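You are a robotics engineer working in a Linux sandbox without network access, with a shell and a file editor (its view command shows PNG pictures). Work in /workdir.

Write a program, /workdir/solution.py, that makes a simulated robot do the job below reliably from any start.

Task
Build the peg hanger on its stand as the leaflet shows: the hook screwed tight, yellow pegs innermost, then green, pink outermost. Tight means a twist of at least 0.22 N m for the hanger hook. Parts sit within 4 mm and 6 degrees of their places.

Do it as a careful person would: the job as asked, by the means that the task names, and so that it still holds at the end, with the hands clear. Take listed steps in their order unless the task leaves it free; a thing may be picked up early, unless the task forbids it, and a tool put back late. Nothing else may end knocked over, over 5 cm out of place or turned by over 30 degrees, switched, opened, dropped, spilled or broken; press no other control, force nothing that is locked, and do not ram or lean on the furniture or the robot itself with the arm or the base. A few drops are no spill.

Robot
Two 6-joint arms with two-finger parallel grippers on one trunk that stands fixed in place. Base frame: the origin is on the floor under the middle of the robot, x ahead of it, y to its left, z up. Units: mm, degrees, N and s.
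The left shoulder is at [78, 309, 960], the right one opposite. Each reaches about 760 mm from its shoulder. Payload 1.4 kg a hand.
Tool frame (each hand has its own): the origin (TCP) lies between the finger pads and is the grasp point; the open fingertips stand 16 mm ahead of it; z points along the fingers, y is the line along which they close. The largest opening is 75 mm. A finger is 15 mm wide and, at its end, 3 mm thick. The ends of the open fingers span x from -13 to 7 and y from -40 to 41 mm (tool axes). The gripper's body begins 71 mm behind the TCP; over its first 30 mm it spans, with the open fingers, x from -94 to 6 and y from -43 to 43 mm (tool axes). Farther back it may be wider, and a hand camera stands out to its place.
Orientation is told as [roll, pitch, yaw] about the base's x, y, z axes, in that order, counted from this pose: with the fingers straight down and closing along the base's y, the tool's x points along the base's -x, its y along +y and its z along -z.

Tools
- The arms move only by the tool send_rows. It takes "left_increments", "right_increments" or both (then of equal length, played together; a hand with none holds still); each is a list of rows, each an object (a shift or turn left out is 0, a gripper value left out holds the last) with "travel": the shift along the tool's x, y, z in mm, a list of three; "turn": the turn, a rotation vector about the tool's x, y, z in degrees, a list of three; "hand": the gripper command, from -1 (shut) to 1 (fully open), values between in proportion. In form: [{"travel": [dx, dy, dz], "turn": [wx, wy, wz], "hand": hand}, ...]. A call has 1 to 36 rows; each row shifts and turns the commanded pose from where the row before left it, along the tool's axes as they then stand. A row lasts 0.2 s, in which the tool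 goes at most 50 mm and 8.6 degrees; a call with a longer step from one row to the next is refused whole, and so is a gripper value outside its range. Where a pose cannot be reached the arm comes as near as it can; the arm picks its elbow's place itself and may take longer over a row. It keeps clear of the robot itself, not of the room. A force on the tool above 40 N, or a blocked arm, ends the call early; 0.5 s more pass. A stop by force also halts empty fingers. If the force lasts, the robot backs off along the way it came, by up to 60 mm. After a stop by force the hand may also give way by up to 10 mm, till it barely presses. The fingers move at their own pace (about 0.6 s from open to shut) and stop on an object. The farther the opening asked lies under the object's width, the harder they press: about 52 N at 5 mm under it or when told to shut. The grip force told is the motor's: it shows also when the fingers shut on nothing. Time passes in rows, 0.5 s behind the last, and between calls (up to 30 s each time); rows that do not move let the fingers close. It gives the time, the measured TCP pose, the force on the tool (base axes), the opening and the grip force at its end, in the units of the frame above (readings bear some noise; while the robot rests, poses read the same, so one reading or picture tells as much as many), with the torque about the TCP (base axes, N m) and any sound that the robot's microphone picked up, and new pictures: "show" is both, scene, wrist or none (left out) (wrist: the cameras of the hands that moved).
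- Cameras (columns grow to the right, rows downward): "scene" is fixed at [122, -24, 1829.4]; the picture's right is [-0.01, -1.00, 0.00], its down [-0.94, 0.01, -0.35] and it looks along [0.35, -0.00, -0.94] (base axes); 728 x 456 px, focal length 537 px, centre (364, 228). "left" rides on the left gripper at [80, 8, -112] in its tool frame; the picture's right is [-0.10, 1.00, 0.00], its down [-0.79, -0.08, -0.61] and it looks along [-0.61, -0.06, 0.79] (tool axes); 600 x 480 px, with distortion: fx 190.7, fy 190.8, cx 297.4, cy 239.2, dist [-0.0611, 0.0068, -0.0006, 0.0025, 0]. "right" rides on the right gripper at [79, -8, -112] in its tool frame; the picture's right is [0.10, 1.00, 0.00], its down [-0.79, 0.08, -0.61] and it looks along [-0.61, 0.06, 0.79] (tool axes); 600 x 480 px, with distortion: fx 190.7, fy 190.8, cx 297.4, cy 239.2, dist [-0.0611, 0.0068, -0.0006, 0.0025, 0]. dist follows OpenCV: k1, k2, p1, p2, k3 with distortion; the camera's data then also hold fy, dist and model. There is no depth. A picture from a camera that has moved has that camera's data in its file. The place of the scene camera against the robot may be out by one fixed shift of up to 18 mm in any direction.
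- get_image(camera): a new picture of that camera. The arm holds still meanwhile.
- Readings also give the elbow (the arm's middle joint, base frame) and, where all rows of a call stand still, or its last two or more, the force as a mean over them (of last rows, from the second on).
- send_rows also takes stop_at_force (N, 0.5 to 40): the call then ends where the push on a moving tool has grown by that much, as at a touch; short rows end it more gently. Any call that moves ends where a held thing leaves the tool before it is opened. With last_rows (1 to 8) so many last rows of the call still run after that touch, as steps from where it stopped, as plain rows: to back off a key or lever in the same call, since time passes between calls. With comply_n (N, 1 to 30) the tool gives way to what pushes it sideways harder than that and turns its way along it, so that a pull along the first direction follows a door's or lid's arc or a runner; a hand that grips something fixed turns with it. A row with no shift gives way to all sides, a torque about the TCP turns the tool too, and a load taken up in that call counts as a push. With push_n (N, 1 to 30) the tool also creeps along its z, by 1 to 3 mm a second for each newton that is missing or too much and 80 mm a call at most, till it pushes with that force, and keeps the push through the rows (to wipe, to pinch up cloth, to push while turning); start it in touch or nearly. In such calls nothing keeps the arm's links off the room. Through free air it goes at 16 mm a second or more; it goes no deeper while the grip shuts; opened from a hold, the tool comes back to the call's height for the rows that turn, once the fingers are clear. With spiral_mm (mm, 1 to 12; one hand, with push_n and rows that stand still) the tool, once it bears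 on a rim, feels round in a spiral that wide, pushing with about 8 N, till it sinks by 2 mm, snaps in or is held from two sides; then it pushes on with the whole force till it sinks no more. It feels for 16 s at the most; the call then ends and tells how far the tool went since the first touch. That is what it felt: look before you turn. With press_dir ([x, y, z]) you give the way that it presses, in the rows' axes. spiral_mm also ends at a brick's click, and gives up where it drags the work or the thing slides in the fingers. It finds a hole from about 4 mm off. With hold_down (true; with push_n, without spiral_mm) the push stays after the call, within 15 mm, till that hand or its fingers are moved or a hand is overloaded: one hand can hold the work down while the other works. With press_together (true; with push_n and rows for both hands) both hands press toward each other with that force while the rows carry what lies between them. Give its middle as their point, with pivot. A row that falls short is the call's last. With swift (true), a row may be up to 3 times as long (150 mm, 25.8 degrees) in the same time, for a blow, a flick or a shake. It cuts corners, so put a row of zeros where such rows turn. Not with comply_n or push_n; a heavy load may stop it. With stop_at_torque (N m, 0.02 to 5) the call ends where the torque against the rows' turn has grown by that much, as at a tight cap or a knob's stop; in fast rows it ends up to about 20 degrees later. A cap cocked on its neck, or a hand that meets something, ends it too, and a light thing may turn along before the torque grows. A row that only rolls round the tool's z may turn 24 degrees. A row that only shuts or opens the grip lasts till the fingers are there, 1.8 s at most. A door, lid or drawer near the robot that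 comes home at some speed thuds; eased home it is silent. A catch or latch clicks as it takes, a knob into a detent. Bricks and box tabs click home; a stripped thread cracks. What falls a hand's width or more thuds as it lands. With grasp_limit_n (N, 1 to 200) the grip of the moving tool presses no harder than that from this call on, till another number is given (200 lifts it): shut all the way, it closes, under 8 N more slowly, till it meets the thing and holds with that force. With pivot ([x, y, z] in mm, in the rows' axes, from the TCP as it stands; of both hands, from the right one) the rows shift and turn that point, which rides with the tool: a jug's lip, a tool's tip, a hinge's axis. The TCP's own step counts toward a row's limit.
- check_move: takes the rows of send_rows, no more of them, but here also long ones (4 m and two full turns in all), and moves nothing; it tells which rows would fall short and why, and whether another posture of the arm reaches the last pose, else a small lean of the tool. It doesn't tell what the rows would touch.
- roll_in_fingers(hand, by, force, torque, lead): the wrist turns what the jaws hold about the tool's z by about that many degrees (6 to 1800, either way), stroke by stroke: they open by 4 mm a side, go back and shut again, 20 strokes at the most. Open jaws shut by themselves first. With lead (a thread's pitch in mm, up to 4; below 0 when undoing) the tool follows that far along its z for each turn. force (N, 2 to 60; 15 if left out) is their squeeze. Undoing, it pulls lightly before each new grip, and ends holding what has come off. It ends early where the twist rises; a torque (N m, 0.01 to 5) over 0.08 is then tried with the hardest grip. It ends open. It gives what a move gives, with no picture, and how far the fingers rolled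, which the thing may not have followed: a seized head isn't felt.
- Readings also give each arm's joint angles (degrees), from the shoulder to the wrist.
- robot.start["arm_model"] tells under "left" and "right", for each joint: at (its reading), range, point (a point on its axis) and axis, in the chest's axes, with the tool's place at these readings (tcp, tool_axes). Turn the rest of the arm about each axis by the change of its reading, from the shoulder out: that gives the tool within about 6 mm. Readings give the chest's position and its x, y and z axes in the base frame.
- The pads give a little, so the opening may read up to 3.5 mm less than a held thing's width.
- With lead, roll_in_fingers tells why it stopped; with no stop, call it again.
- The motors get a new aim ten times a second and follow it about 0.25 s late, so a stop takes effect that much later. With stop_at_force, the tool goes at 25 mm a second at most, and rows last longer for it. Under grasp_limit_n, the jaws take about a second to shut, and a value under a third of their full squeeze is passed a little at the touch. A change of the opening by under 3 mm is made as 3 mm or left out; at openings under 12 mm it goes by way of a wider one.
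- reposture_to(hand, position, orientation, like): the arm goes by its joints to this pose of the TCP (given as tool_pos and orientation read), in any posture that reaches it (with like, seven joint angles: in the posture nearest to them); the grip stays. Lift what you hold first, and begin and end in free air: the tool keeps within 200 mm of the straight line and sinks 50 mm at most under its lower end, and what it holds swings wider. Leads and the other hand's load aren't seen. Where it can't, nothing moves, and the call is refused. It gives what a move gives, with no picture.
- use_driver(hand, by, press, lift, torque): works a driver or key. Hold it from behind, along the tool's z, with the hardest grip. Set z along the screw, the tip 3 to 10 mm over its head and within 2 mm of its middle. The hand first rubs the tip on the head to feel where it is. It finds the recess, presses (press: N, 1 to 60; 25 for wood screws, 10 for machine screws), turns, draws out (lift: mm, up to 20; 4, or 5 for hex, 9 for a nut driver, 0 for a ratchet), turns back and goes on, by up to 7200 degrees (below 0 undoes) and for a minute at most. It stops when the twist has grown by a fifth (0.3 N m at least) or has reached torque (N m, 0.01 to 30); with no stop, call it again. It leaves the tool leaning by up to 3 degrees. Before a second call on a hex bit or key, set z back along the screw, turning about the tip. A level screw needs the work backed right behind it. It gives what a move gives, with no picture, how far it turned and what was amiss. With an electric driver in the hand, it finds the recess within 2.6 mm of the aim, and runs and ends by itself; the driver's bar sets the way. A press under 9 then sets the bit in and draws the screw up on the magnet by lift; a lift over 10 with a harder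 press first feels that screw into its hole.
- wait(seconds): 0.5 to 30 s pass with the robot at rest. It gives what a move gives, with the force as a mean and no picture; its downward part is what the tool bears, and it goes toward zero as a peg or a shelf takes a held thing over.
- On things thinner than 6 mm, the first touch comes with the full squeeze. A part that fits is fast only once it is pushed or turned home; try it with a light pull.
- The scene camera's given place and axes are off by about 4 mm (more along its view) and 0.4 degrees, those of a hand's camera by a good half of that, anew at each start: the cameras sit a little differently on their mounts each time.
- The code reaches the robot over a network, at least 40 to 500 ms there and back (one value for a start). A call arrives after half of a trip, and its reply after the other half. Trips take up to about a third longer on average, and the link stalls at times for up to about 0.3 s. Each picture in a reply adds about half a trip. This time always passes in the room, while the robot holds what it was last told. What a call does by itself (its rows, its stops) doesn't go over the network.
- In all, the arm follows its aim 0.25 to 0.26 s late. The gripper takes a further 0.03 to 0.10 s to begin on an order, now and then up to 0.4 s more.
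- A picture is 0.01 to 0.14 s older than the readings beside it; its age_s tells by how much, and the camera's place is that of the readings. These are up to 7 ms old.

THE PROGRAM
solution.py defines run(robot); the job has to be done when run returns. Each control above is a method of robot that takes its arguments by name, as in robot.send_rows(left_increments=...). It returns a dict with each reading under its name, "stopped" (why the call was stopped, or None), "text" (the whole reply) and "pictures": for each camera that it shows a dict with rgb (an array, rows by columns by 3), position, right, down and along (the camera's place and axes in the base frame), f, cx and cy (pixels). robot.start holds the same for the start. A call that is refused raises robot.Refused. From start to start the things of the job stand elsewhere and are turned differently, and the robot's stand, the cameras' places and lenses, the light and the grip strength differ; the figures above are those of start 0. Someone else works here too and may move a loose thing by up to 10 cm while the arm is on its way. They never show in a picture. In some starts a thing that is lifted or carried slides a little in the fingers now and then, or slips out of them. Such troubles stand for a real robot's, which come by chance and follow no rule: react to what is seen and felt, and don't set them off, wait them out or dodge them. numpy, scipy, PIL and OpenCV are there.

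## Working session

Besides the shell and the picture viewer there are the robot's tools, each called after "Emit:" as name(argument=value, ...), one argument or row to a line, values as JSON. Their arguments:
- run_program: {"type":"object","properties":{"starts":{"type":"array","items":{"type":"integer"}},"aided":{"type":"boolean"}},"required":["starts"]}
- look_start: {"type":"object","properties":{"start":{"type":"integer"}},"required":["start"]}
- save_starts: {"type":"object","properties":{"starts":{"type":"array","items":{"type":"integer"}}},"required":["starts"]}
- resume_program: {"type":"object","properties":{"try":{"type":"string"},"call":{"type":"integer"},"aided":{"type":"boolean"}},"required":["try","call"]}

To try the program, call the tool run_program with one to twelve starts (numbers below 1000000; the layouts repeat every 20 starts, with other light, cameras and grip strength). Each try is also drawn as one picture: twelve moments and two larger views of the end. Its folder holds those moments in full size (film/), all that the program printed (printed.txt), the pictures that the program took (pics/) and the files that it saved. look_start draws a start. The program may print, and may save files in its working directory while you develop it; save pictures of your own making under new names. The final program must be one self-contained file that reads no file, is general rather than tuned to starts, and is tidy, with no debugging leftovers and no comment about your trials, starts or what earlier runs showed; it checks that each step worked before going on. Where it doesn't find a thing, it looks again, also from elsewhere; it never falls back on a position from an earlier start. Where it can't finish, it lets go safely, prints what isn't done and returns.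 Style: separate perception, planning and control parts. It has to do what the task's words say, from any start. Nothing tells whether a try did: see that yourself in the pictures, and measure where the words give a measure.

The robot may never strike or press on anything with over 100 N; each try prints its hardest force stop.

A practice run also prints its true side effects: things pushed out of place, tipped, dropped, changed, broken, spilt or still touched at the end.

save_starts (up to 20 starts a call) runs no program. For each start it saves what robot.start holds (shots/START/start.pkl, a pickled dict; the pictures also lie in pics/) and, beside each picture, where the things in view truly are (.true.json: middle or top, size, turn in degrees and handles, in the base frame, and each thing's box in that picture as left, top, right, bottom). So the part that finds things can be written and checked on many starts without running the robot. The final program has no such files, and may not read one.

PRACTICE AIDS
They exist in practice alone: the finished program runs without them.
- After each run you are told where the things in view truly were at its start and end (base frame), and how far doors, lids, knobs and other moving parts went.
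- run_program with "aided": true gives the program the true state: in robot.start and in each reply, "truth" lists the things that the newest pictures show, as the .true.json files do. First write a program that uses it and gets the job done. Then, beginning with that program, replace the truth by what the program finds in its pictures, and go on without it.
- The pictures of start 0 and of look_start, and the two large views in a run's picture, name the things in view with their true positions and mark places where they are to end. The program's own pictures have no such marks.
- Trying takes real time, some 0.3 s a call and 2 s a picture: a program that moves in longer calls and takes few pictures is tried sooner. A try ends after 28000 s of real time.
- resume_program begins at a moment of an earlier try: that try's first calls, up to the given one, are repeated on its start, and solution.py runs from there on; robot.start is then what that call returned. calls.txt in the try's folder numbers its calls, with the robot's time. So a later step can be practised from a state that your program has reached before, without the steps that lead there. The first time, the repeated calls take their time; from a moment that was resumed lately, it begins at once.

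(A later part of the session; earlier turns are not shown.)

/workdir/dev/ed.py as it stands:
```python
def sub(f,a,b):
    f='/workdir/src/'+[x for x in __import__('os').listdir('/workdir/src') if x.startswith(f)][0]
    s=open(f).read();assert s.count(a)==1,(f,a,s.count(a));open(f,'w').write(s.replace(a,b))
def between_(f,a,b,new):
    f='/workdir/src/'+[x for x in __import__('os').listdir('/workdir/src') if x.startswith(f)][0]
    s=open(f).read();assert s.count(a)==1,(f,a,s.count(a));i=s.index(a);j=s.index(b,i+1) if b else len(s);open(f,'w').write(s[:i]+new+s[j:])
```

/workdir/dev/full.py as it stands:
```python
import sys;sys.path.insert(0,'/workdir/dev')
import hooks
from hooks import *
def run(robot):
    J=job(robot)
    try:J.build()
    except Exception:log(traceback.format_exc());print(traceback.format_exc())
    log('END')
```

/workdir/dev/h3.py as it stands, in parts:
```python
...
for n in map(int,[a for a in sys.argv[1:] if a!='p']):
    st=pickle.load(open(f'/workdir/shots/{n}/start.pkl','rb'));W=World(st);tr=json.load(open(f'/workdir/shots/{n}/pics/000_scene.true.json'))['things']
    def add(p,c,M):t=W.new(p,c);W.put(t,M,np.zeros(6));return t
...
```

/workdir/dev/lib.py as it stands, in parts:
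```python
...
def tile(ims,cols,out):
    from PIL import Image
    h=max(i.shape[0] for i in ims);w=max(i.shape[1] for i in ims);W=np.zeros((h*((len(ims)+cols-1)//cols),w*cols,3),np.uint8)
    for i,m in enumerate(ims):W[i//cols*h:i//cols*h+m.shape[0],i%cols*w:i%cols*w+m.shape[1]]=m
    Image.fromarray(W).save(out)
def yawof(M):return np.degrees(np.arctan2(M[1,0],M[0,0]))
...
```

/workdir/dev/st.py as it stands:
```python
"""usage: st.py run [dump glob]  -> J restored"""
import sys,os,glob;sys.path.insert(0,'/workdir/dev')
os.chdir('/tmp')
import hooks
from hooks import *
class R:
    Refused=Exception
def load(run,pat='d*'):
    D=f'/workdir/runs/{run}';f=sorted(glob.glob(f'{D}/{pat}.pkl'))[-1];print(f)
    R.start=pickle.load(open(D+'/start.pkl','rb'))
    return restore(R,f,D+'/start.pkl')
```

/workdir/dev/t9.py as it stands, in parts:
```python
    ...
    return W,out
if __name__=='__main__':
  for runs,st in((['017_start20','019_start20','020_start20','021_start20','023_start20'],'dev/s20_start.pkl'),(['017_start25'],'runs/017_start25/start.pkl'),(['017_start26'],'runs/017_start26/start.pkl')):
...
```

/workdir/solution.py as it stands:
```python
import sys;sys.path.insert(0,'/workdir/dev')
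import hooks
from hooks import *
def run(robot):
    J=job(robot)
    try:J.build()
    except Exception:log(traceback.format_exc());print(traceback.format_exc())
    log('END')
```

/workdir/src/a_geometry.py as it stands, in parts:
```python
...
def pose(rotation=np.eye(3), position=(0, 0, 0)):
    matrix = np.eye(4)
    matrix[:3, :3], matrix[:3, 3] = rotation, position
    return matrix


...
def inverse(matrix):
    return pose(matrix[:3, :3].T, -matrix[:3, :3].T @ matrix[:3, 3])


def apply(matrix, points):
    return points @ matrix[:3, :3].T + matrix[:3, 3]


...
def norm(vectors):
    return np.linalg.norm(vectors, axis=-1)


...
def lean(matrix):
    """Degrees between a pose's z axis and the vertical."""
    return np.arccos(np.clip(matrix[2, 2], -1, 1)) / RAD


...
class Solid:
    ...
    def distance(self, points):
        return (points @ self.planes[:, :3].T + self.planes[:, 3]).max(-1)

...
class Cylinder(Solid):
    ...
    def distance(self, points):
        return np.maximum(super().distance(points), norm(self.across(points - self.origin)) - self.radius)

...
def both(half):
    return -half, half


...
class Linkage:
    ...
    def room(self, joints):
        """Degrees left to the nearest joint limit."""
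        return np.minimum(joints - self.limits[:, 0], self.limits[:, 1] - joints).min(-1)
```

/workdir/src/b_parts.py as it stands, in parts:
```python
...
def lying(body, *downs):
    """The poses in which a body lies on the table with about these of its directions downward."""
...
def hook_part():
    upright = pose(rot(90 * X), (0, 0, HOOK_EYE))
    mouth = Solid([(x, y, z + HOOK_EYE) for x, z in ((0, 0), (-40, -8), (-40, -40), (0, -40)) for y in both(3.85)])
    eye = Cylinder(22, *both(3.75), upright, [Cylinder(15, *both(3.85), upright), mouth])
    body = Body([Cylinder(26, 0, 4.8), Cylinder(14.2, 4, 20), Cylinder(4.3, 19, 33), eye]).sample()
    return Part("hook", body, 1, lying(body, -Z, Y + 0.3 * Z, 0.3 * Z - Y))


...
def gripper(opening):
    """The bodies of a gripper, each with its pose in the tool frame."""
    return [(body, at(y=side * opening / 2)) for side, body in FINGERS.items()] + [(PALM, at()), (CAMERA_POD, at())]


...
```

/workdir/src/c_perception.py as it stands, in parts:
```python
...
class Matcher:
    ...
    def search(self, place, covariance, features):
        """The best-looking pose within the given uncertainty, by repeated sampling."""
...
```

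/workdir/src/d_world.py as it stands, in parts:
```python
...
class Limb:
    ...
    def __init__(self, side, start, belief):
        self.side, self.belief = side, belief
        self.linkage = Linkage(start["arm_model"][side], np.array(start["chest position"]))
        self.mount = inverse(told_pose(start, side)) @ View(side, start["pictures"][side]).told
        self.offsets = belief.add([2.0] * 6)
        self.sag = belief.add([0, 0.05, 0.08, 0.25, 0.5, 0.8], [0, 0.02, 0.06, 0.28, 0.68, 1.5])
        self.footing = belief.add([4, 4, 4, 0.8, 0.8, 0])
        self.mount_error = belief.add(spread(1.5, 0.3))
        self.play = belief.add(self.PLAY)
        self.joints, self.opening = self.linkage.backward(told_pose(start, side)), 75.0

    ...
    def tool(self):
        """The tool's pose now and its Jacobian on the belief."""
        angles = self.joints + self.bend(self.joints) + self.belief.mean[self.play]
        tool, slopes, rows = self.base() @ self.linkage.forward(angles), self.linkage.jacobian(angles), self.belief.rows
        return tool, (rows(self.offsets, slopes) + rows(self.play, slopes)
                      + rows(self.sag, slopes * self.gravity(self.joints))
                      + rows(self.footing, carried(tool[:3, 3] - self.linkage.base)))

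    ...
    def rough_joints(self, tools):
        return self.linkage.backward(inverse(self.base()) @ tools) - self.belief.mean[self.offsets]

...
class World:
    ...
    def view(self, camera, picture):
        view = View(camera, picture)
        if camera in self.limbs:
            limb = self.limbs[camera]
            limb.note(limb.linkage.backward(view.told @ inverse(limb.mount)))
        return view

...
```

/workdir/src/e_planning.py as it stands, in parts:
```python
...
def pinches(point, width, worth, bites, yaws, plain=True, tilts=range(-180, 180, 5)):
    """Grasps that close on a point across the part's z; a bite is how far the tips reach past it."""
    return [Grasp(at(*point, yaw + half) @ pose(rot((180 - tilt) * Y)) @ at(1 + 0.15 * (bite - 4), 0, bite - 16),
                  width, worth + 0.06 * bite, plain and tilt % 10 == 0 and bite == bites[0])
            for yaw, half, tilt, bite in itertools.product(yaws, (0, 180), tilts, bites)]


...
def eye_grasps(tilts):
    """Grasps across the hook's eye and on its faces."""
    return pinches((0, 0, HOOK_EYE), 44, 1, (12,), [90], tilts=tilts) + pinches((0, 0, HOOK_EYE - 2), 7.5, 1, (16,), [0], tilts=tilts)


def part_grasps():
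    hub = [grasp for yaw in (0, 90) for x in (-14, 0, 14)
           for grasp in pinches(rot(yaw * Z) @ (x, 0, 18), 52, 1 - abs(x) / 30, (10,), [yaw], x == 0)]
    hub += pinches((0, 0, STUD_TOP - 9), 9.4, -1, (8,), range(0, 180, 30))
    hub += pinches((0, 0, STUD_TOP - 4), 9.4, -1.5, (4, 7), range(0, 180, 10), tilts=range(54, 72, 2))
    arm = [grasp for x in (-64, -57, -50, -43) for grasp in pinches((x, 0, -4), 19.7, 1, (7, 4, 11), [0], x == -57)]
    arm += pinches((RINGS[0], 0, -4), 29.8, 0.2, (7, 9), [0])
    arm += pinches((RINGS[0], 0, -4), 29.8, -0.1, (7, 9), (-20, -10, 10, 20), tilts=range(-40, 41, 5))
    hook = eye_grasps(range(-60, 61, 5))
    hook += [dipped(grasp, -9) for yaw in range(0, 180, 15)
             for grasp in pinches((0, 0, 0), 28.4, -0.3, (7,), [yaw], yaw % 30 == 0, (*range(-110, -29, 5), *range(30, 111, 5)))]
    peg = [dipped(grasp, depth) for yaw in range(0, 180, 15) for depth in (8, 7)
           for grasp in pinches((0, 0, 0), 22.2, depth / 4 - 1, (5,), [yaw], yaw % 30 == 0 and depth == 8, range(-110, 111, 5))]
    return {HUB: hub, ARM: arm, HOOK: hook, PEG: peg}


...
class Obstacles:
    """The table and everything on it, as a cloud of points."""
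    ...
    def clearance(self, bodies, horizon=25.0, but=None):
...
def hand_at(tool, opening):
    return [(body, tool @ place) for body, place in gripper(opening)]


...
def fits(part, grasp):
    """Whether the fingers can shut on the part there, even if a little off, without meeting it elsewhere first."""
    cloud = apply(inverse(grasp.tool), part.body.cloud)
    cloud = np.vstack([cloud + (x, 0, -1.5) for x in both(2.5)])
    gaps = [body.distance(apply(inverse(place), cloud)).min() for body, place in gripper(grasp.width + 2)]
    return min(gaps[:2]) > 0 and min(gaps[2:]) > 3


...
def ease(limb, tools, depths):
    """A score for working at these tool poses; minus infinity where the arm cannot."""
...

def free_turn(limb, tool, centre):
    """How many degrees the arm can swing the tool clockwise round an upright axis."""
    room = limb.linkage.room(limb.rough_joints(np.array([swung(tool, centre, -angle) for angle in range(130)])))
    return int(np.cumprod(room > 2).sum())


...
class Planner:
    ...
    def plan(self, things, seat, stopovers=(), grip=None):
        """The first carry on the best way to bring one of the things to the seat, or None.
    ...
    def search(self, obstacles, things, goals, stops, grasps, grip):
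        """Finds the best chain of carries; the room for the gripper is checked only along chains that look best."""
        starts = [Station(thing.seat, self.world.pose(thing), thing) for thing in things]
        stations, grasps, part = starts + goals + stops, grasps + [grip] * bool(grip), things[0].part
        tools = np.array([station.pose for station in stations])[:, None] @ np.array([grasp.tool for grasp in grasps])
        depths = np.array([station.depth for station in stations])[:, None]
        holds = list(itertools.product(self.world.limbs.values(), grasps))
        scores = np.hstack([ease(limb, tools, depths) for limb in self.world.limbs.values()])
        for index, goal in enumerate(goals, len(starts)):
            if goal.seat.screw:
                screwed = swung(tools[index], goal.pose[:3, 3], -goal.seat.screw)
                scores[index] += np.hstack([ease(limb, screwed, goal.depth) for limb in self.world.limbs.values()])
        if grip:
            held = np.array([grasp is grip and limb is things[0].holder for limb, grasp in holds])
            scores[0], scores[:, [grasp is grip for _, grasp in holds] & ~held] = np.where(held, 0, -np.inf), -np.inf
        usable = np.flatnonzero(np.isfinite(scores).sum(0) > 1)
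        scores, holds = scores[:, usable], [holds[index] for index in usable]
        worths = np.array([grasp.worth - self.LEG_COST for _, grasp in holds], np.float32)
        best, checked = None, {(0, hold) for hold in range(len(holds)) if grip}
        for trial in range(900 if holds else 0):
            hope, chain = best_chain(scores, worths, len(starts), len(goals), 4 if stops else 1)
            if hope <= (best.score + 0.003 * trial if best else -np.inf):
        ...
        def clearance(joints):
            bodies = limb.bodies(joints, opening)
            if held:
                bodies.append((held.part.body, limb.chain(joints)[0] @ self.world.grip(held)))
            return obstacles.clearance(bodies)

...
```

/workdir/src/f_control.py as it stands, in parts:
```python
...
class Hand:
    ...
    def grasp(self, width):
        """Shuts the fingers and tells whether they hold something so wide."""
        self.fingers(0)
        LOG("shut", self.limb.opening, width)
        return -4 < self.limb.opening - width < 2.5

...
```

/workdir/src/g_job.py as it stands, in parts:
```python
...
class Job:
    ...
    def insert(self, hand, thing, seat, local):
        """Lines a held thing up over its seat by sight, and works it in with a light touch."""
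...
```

```bash
cd /workdir/dev; export PYTHONPATH=$PYTHONPATH:/workdir/dev; cat > /tmp/t.py <<'EOF'
from st import *
import json
J=load('025_start43');W=J.world;L=W.limbs['left'];O=Obstacles(W);P=W.pose(J.hook)
print(L.linkage.limits.T, R.start['arm_model']['left']['range'], W.belief.mean[L.offsets])
def show(name,gs):
    rows=[]
    for g in gs:
        T=P@g.tool
        if T[2,2]>-.1 or T[0,2]<0 or T[2,0]>0:continue
        j=L.rough_joints(T);rows.append((j[2],np.degrees(np.arccos(-T[2,2])),np.degrees(np.arctan2(T[1,2],T[0,2])),O.clearance(hand_at(T,g.opening),25,J.hook),fits(HOOK,g),L.linkage.room(j)))
    print(name);[print('  ',np.array(r)) for r in sorted(rows,reverse=True) if r[3]>0 and r[0]>10]
show('eye',eye_grasps(range(-80,81,5)))
show('collar',[g for g in GRASPS[HOOK] if g.width==28.4])
for n in range(20):
    tr=json.load(open(f'/workdir/shots/{n}/pics/000_scene.true.json'))['things']
    print(n,[(t['name'][:12],np.round(t['centre'][:2]).tolist(),round(t['yaw']),round(norm(np.array(t['centre'][:2])-(78,309)))) for t in tr if 'hook' in t['name'] or 'hub' in t['name']])
EOF
python3 /tmp/t.py
```

```text
/workdir/runs/025_start43/d0242_put_the_hook_on_the_hub_9.pkl
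[[-148.  -88.   28.  -88.    2. -118.]
 [ 173.  118.  175.   88.  178.  118.]] [[-148.0, 173.0], [-88.0, 118.0], [0.0, 0.0], [2.0, 175.0], [-88.0, 88.0], [2.0, 178.0], [-118.0, 118.0]] [ 1.1   0.93 -1.83 -4.27  1.51  2.73]
eye
   [22.36 65.07 28.59  3.89  1.   -5.64]
   [ 10.89  60.07  28.58  12.26   1.   -17.11]
collar
0 [('hanger hub', [551.0, 158.0], -94, 497)]
1 [('hanger hub', [725.0, 240.0], -89, 651)]
2 [('hanger hub', [744.0, 202.0], -117, 675)]
3 [('hanger hub', [666.0, 200.0], -71, 598)]
4 [('hanger hub', [689.0, 192.0], -118, 622)]
5 [('hanger hub', [651.0, 237.0], -115, 578)]
6 [('hanger hub', [682.0, 204.0], -54, 613)]
7 [('hanger hub', [668.0, 192.0], -52, 601)]
8 [('hanger hub', [698.0, 226.0], -108, 626)]
9 [('hanger hub', [718.0, 238.0], -112, 644)]
10 [('hanger hub', [536.0, 104.0], -84, 502)]
11 [('hanger hub', [596.0, 220.0], -91, 526)]
12 [('hanger hub', [653.0, 266.0], -107, 577)]
13 [('hanger hub', [691.0, 239.0], -93, 617)]
14 [('hanger hub', [695.0, 260.0], -82, 619)]
15 [('hanger hub', [660.0, 101.0], -94, 618)]
16 [('hanger hub', [549.0, 135.0], -90, 502)]
17 [('hanger hub', [782.0, 181.0], -89, 716)]
18 [('hanger hub', [626.0, 252.0], -76, 551)]
19 [('hanger hub', [692.0, 205.0], -109, 623)]
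```

```bash
cd /workdir/dev; export PYTHONPATH=$PYTHONPATH:/workdir/dev; cat > /tmp/e.py <<'EOF'
from ed import *
sub('e_','''    peg = [dipped''','''    for skew in (-60, -45, -30, -15, 15, 30, 45, 60):
        cos, sin = np.cos(skew * RAD), abs(np.sin(skew * RAD))
        hook += pinches((0, 0, HOOK_EYE + 2), 44 * cos + 7.5 * sin, -1.5 - 3 * sin, (6 + 22 * sin,), [90 + skew], tilts=(60, 70))
    peg = [dipped''')
sub('e_','''    return {HUB: hub''','''    return {HUB: hub''')
sub('e_','''                scores[index] += np.hstack([ease(limb, screwed, goal.depth) for limb in self.world.limbs.values()])
''','''                scores[index] += np.hstack([ease(limb, screwed, goal.depth) for limb in self.world.limbs.values()])
                scores[index, [grasp.worth < 0 for _, grasp in holds]] = -np.inf
''')
sub('e_','tilts=(60, 70))','tilts=range(54, 70, 2))')
sub('e_','''plain and tilt % 10 == 0 and bite == bites[0])''','''plain and tilt % 10 in (0, 4) and bite == bites[0])''')
sub('e_','hook = eye_grasps(range(-60, 61, 5))','hook = eye_grasps([*range(-110, 56, 5), *range(56, 70, 2), *range(70, 111, 5)])')
EOF
python3 /tmp/e.py; cat > h6.py <<'EOF'
"""hook and hub found in each layout's scene picture, and the plan for the hook"""
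import sys;sys.path.insert(0,'/workdir/dev')
from st import *
import json
def chain(J,t,seat,stops=()):
    W=J.world;out=[]
    for leg in range(6):
        t0=time.time();c=J.planner.plan([t],seat,stops)
        if c is None:out.append(f'NONE {time.time()-t0:.0f}s');break
        a=W.pose(t)@c.grasp.tool;b=c.goal.pose@c.grasp.tool
        out.append(f'{c.limb.side[0]} {c.score:.1f} w{c.grasp.width:.0f} {np.degrees(np.arccos(-a[2,2])):.0f}>{np.degrees(np.arccos(-b[2,2])):.0f}'+('' if c.goal.seat is seat else f'@{c.goal.pose[0,3]:.0f},{c.goal.pose[1,3]:.0f},L{lean(c.goal.pose):.0f}')+f' {time.time()-t0:.0f}s')
        W.put(t,c.goal.pose,np.zeros(6));t.seat=c.goal.seat
        if c.goal.seat is seat:break
    return ' | '.join(out)
def fresh(n):
    R.start=pickle.load(open(f'/workdir/shots/{n}/start.pkl','rb'));J=hooks.J=Job(R);W=J.world
    J.search(W.view('scene',R.start['pictures']['scene']));return J
def assemble(J,arms=4):
    W=J.world
    for t,s in [(J.hub,J.tenon)]+list(zip(J.arms,J.sockets))[:arms]:W.put(t,W.pose(s.base)@s.poses[0],np.zeros(6));t.seat=s
if __name__=='__main__':
  for n in range(20):
    J=fresh(n);W=J.world
    if J.hook.place is None:print(n,'no hook');continue
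    W.put(J.stand,at(535,0,740,45),np.zeros(6));assemble(J);P=W.pose(J.hook)
    print(n,P[:2,3].round(),round(yawof(P)),round(norm(P[:2,3]-(78,309))),chain(J,J.hook,J.stud))
EOF
python3 h6.py
```

```text
0 [650. 235.] -112 576 l -0.8 w44 40>40 0s
1 [681. 367.] -124 606 l -1.4 w44 45>45 0s
2 [636. 239.] -54 563 l -0.5 w8 40>40 0s
3 no hook
4 [629. 327.] -76 552 l -0.8 w44 40>40 0s
5 [716. 331.] -121 639 l -1.9 w44 55>55 0s
6 [729. 324.] 104 651 l -1.6 w44 50>50 0s
7 no hook
8 [610. 333.] -62 532 l -0.7 w8 40>40 0s
9 [677. 382.] -71 603 l -0.8 w44 40>40 0s
10 [642. 318.] 114 564 l -0.8 w44 40>40 0s
11 [678. 336.] -90 601 l -0.8 w44 40>40 0s
12 [758. 321.] -88 680 l -2.2 w44 58>58 0s
13 [584. 376.] -101 510 l -0.5 w8 40>40 0s
14 [561. 392.] 91 490 l -0.8 w44 40>40 0s
15 [660. 361.] -76 585 l -0.8 w44 40>40 0s
16 [644. 343.] -61 567 l -0.8 w44 40>40 0s
17 [669. 242.] -105 595 l -0.8 w44 40>40 0s
18 [742. 310.] -72 664 l -2.0 w44 56>56 0s
19 [638. 317.] -83 560 l -0.8 w44 40>40 0s
```

```bash
cd /workdir/dev; export PYTHONPATH=$PYTHONPATH:/workdir/dev; python3 - <<'EOF'
from ed import *
sub('b_','lying(body, -Z, Y + 0.3 * Z, 0.3 * Z - Y))','lying(body, -Z, Y + 0.3 * Z, 0.3 * Z - Y), [at(yaw=180)])')
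EOF
cat > /tmp/t.py <<'EOF'
from h6 import *
J=load('025_start43');W=J.world;print(chain(J,J.hook,J.stud))
for x in (768,785,800):
  for yaw in (-90,-60,-30,0):
    W.put(J.hook,at(x,307,740,yaw),np.zeros(6));print(x,yaw,chain(J,J.hook,J.stud))
for r in (1,2):
  for yaw in (0,90,180,270):
    W.put(J.hook,at(600,250,740,yaw)@HOOK.rests[r],np.zeros(6));print('rest',r,yaw,chain(J,J.hook,J.stud))
EOF
python3 /tmp/t.py
```

```text
/workdir/runs/025_start43/d0242_put_the_hook_on_the_hub_9.pkl
l -7.6 w44 60>60@360,-160,L0 2s | r -1.1 w8 45>45 0s
768 -90 l -2.9 w44 60>60 0s
768 -60 l -8.2 w44 64>64@360,-120,L0 3s | r -1.0 w8 45>45 0s
768 -30 NONE 3s
768 0 l -2.8 w8 60>60 0s
785 -90 NONE 3s
785 -60 NONE 2s
785 -30 NONE 2s
785 0 NONE 3s
800 -90 NONE 3s
800 -60 NONE 3s
800 -30 NONE 3s
800 0 NONE 3s
rest 1 0 NONE 3s
rest 1 90 NONE 3s
rest 1 180 NONE 3s
rest 1 270 NONE 2s
rest 2 0 NONE 3s
rest 2 90 NONE 2s
rest 2 180 NONE 3s
rest 2 270 NONE 3s
```

```bash
cd /workdir/dev; export PYTHONPATH=$PYTHONPATH:/workdir/dev; python3 - <<'EOF'
from ed import *
between_('e_','    hook = eye_grasps([*range','    peg = [dipped','''    hook = eye_grasps(range(-60, 61, 5)) + pinches((0, 0, HOOK_EYE), 44, 0.2, (5,), [90], tilts=range(-110, 111, 5))
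    for rim, yaw in itertools.product(((18.5, 0, HOOK_EYE + 2), (-17.5, 0, HOOK_EYE + 6)), range(0, 180, 15)):
        skew = abs(np.sin(2 * yaw * RAD))
        hook += pinches(rim, 7.5 + 2.5 * skew, -1.5 - 2 * skew, (6,), [yaw], tilts=(60, 64))
''')
EOF
python3 /tmp/t.py
```

```text
/workdir/runs/025_start43/d0242_put_the_hook_on_the_hub_9.pkl
l -5.1 w44 65>65 1s
768 -90 l -2.9 w44 60>60 0s
768 -60 NONE 2s
768 -30 l -7.1 w8 64>64@360,-160,L0 1s | r -1.0 w8 45>45 0s
768 0 l -2.8 w8 60>60 0s
785 -90 l -4.7 w44 65>65 1s
785 -60 NONE 2s
785 -30 NONE 2s
785 0 l -6.8 w8 60>60@360,-160,L0 1s | r -1.0 w8 45>45 0s
800 -90 NONE 2s
800 -60 NONE 2s
800 -30 NONE 2s
800 0 l -7.1 w8 64>64@360,-160,L0 1s | r -1.0 w8 45>45 0s
rest 1 0 NONE 2s
rest 1 90 l -11.3 w44 8>8@360,-160,L108 3s | r -5.2 w44 23>85 1s
rest 1 180 NONE 2s
rest 1 270 NONE 2s
rest 2 0 NONE 2s
rest 2 90 NONE 2s
rest 2 180 NONE 2s
rest 2 270 NONE 2s
```

```bash
cd /workdir/dev; export PYTHONPATH=$PYTHONPATH:/workdir/dev; cat > /tmp/t2.py <<'EOF'
from h6 import *
def gaps(part,grasp):
    cloud = apply(inverse(grasp.tool), part.body.cloud)
    cloud = np.vstack([cloud + (x, 0, -1.5) for x in both(2.5)])
    return np.array([body.distance(apply(inverse(place), cloud)).min() for body, place in gripper(grasp.width + 2)])
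for rim in ((18.5,0,54.5),(-17.5,0,58.5)):
  for yaw in range(0,180,15):
    skew = abs(np.sin(2 * yaw * RAD))
    print(rim,yaw,[ (g.tool[:3,2].round(1),gaps(HOOK,g)[:2].min().round(1)) for g in pinches(rim,7.5+2.5*skew,0,(6,),[yaw],tilts=(62,))])
J=load('025_start43');W=J.world;O=Obstacles(W);L=W.limbs['left']
for r in (1,2):
  print(HOOK.rests[r]);P=at(500,250,740,90 if r==1 else -90)@HOOK.rests[r];W.put(J.hook,P,np.zeros(6));O=Obstacles(W)
  for g in GRASPS[HOOK]:
    T=P@g.tool
    if g.plain and np.isfinite(ease(L,T[None],0)[0]):print(g.width,round(g.worth,1),g.tool[:3,2].round(2),T[:3,2].round(2),fits(HOOK,g),O.clearance(hand_at(T,g.opening)[:2],25,J.hook).round(1),O.clearance(hand_at(T,g.opening)[2:],25,J.hook).round(1))
EOF
python3 /tmp/t2.py
```

```text
(18.5, 0, 54.5) 0 [(array([ 0.9,  0. , -0.5]), np.float64(0.9)), (array([-0.9,  0. , -0.5]), np.float64(0.9))]
(18.5, 0, 54.5) 15 [(array([ 0.9,  0.2, -0.5]), np.float64(-5.7)), (array([-0.9, -0.2, -0.5]), np.float64(-0.3))]
(18.5, 0, 54.5) 30 [(array([ 0.8,  0.4, -0.5]), np.float64(-5.8)), (array([-0.8, -0.4, -0.5]), np.float64(-1.4))]
(18.5, 0, 54.5) 45 [(array([ 0.6,  0.6, -0.5]), np.float64(-4.4)), (array([-0.6, -0.6, -0.5]), np.float64(-2.1))]
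(18.5, 0, 54.5) 60 [(array([ 0.4,  0.8, -0.5]), np.float64(-3.5)), (array([-0.4, -0.8, -0.5]), np.float64(-2.6))]
(18.5, 0, 54.5) 75 [(array([ 0.2,  0.9, -0.5]), np.float64(-3.5)), (array([-0.2, -0.9, -0.5]), np.float64(-2.8))]
(18.5, 0, 54.5) 90 [(array([ 0. ,  0.9, -0.5]), np.float64(-3.3)), (array([-0. , -0.9, -0.5]), np.float64(-3.3))]
(18.5, 0, 54.5) 105 [(array([-0.2,  0.9, -0.5]), np.float64(-2.8)), (array([ 0.2, -0.9, -0.5]), np.float64(-3.5))]
(18.5, 0, 54.5) 120 [(array([-0.4,  0.8, -0.5]), np.float64(-2.6)), (array([ 0.4, -0.8, -0.5]), np.float64(-3.5))]
(18.5, 0, 54.5) 135 [(array([-0.6,  0.6, -0.5]), np.float64(-2.1)), (array([ 0.6, -0.6, -0.5]), np.float64(-4.4))]
(18.5, 0, 54.5) 150 [(array([-0.8,  0.4, -0.5]), np.float64(-1.4)), (array([ 0.8, -0.4, -0.5]), np.float64(-5.8))]
(18.5, 0, 54.5) 165 [(array([-0.9,  0.2, -0.5]), np.float64(-0.3)), (array([ 0.9, -0.2, -0.5]), np.float64(-5.7))]
(-17.5, 0, 58.5) 0 [(array([ 0.9,  0. , -0.5]), np.float64(0.9)), (array([-0.9,  0. , -0.5]), np.float64(0.9))]
(-17.5, 0, 58.5) 15 [(array([ 0.9,  0.2, -0.5]), np.float64(-0.8)), (array([-0.9, -0.2, -0.5]), np.float64(-4.7))]
(-17.5, 0, 58.5) 30 [(array([ 0.8,  0.4, -0.5]), np.float64(-1.8)), (array([-0.8, -0.4, -0.5]), np.float64(-4.4))]
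(-17.5, 0, 58.5) 45 [(array([ 0.6,  0.6, -0.5]), np.float64(-2.5)), (array([-0.6, -0.6, -0.5]), np.float64(-4.2))]
(-17.5, 0, 58.5) 60 [(array([ 0.4,  0.8, -0.5]), np.float64(-2.5)), (array([-0.4, -0.8, -0.5]), np.float64(-3.7))]
(-17.5, 0, 58.5) 75 [(array([ 0.2,  0.9, -0.5]), np.float64(-2.7)), (array([-0.2, -0.9, -0.5]), np.float64(-3.2))]
(-17.5, 0, 58.5) 90 [(array([ 0. ,  0.9, -0.5]), np.float64(-2.9)), (array([-0. , -0.9, -0.5]), np.float64(-2.9))]
(-17.5, 0, 58.5) 105 [(array([-0.2,  0.9, -0.5]), np.float64(-3.2)), (array([ 0.2, -0.9, -0.5]), np.float64(-2.7))]
(-17.5, 0, 58.5) 120 [(array([-0.4,  0.8, -0.5]), np.float64(-3.7)), (array([ 0.4, -0.8, -0.5]), np.float64(-2.5))]
(-17.5, 0, 58.5) 135 [(array([-0.6,  0.6, -0.5]), np.float64(-4.2)), (array([ 0.6, -0.6, -0.5]), np.float64(-2.5))]
(-17.5, 0, 58.5) 150 [(array([-0.8,  0.4, -0.5]), np.float64(-4.4)), (array([ 0.8, -0.4, -0.5]), np.float64(-1.8))]
(-17.5, 0, 58.5) 165 [(array([-0.9,  0.2, -0.5]), np.float64(-4.7)), (array([ 0.9, -0.2, -0.5]), np.float64(-0.8))]
/workdir/runs/025_start43/d0242_put_the_hook_on_the_hub_9.pkl
[[ 1.    0.07 -0.05  0.  ]
 [ 0.07 -0.3   0.95  0.  ]
 [ 0.05 -0.95 -0.3  26.19]
 [ 0.    0.    0.    1.  ]]
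44 1.7 [ 0.    0.87 -0.5 ] [ 0.74  0.09 -0.67] True -5.7 6.1
44 1.7 [ 0.    0.77 -0.64] [ 0.84  0.09 -0.53] True -5.7 -20.1
44 1.7 [ 0.    0.64 -0.77] [ 0.92  0.09 -0.38] True -6.8 -45.5Traceback (most recent call last):
  File "/tmp/t2.py", line 15, in <module>
    if g.plain and np.isfinite(ease(L,T[None],0)[0]):print(g.width,round(g.worth,1),g.tool[:3,2].round(2),T[:3,2].round(2),fits(HOOK,g),O.clearance(hand_at(T,g.opening)[:2],25,J.hook).round(1),O.clearance(hand_at(T,g.opening)[2:],25,J.hook).round(1))
                                                                                                                                                                                                 ^^^^^^^^^^^^^^^^^^^^^^^^^^^^^^^^^^^^^^^^^^^^^^^^^^^^^
AttributeError: 'int' object has no attribute 'round'
```

```bash
cd /workdir/dev; export PYTHONPATH=$PYTHONPATH:/workdir/dev; python3 - <<'EOF'
from ed import *
between_('e_','    hook = eye_grasps(range(-60','    peg = [dipped','''    hook = eye_grasps(range(-60, 61, 5)) + pinches((0, 0, HOOK_EYE), 44, 0, (3,), [90], tilts=range(-110, 111, 5))
    for x, skew in itertools.product(both(18), (15, 30)):
        hook += pinches((x, 0, HOOK_EYE + 4), 7.5, -1, (6,), [0], tilts=[45 + skew])
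        hook += pinches((0, 0, HOOK_EYE + 2), 45 - skew / 12, -1.2 - skew / 20, (4 + skew / 3,), [90 + np.sign(x) * skew], tilts=(60, 64))
''')
between_('e_','    for x, skew in itertools','    peg = [dipped','''    hook += [grasp for x in both(18) for grasp in pinches((x, 0, HOOK_EYE + 4), 7.5, -1, (6,), [0], tilts=(60, 64))]
    hook += [grasp for skew in (-30, -15, 15, 30) for grasp in
             pinches((0, 0, HOOK_EYE + 2), 45.3 - abs(skew) / 12, -1 - abs(skew) / 20, (4 + abs(skew) / 3,), [90 + skew], tilts=(60, 64))]
''')
EOF
python3 /tmp/t.py
```

```text
/workdir/runs/025_start43/d0242_put_the_hook_on_the_hub_9.pkl
l -5.2 w44 65>65 1s
768 -90 l -2.9 w44 60>60 0s
768 -60 l -7.2 w44 60>60@360,-120,L0 1s | r -1.0 w8 45>45 0s
768 -30 l -6.6 w8 64>64@360,-160,L0 1s | r -1.0 w8 45>45 0s
768 0 l -2.8 w8 60>60 0s
785 -90 l -4.9 w44 65>65 1s
785 -60 NONE 1s
785 -30 NONE 1s
785 0 l -6.3 w8 60>60@360,-160,L0 1s | r -1.0 w8 45>45 0s
800 -90 NONE 1s
800 -60 NONE 1s
800 -30 NONE 1s
800 0 l -6.7 w8 64>64@360,-160,L0 1s | r -1.0 w8 45>45 0s
rest 1 0 NONE 1s
rest 1 90 l -9.9 w44 8>8@400,0,L108 3s | r -5.4 w44 23>85 1s
rest 1 180 NONE 1s
rest 1 270 NONE 1s
rest 2 0 NONE 1s
rest 2 90 NONE 1s
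rest 2 180 NONE 1s
rest 2 270 l -11.1 w44 8>8@400,0,L108 2s | r -4.7 w44 33>75 1s
```

```bash
cd /workdir/dev; export PYTHONPATH=$PYTHONPATH:/workdir/dev; python3 - <<'EOF'
from ed import *
sub('e_','''        for index, goal in enumerate(goals, len(starts)):
''','''        gaps = np.array([-3 if grasp is grip else 1.2 for grasp in grasps])
        scores[np.tile(headroom(tools) < gaps, 2)] = -np.inf
        for index, goal in enumerate(goals, len(starts)):
''')
sub('e_','''def free_turn(''','''def headroom(tools):
    """How far the gripper stays above the table at these poses."""
    corners = np.array([(x, 0, z) for x, z, _ in FINGER_TIP[:2]] + [(102, y, -102) for y in both(25)])
    return (tools[..., 2, :3] @ corners.T).min(-1) + tools[..., 2, 3] - TABLE


def free_turn(''')
EOF
python3 /tmp/t.py | tail -8; cat > /tmp/t3.py <<'EOF'
from h6 import *
J=fresh(1);W=J.world;W.put(J.stand,at(535,0,740,45),np.zeros(6))
for r in (1,2):
  for yaw in (0,90,180,270):
    W.put(J.hub,at(600,200,740,yaw)@HUB.rests[r],np.zeros(6));J.hub.seat=None;print('hub',r,yaw,chain(J,J.hub,J.tenon))
assemble(J,3)
for r in (1,3):
  for yaw in (0,90,180,270):
    a=J.arms[3];W.put(a,at(420,80,740,yaw)@ARM.rests[r],np.zeros(6));print('arm',r,yaw,chain(J,a,J.sockets[3]))
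assemble(J,4)
for r in (0,1):
  for yaw in (0,90,180,270):
    a=J.pegs[0];W.put(a,at(400,-100,740,yaw)@PEG.rests[r],np.zeros(6));print('peg',r,yaw,chain(J,a,J.rings['yellow'][0],[h for h in J.holes[:3]]))
EOF
python3 /tmp/t3.py
```

```text
rest 1 0 NONE 1s
rest 1 90 l -9.1 w44 8>8@400,0,L108 2s | r -5.4 w44 23>85 1s
rest 1 180 NONE 1s
rest 1 270 NONE 1s
rest 2 0 NONE 1s
rest 2 90 NONE 1s
rest 2 180 NONE 1s
rest 2 270 l -9.9 w44 8>8@400,0,L108 2s | r -4.7 w44 33>75 1s
hub 1 0 l -3.2 w52 30>30@400,80,L90 2s | l -1.9 w52 35>55 0s
hub 1 90 l -4.5 w9 31>80 0s
hub 1 180 l -3.2 w52 20>20@400,-80,L90 2s | r -1.9 w52 35>55 0s
hub 1 270 l -4.3 w9 36>70 0s
hub 2 0 l -4.5 w52 28>28@360,0,L132 2s | l -3.8 w52 12>30@440,400,L90 2s | l -2.3 w52 15>75 0s
hub 2 90 NONE 2s
hub 2 180 l -3.2 w52 22>20@400,80,L90 1s | l -1.9 w52 35>55 0s
hub 2 270 NONE 2s
arm 1 0 NONE 2s
arm 1 90 NONE 1s
arm 1 180 NONE 2s
arm 1 270 NONE 1s
arm 3 0 NONE 1s
arm 3 90 NONE 1s
arm 3 180 NONE 1s
arm 3 270 NONE 1s
peg 0 0 NONE 1s
peg 0 90 r -3.4 w22 30>55 1s
peg 0 180 NONE 1s
peg 0 270 NONE 1s
peg 1 0 r -3.4 w22 30>55 0s
peg 1 90 NONE 1s
peg 1 180 NONE 1s
peg 1 270 NONE 1s
```

```bash
cd /workdir; python3 dev/build.py /tmp/sol.py; python3 -m pyflakes /tmp/sol.py 2>/dev/null | head; cp dev/full.py solution.py
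```

```text
/tmp/sol.py 2151 lines; longest 141
```

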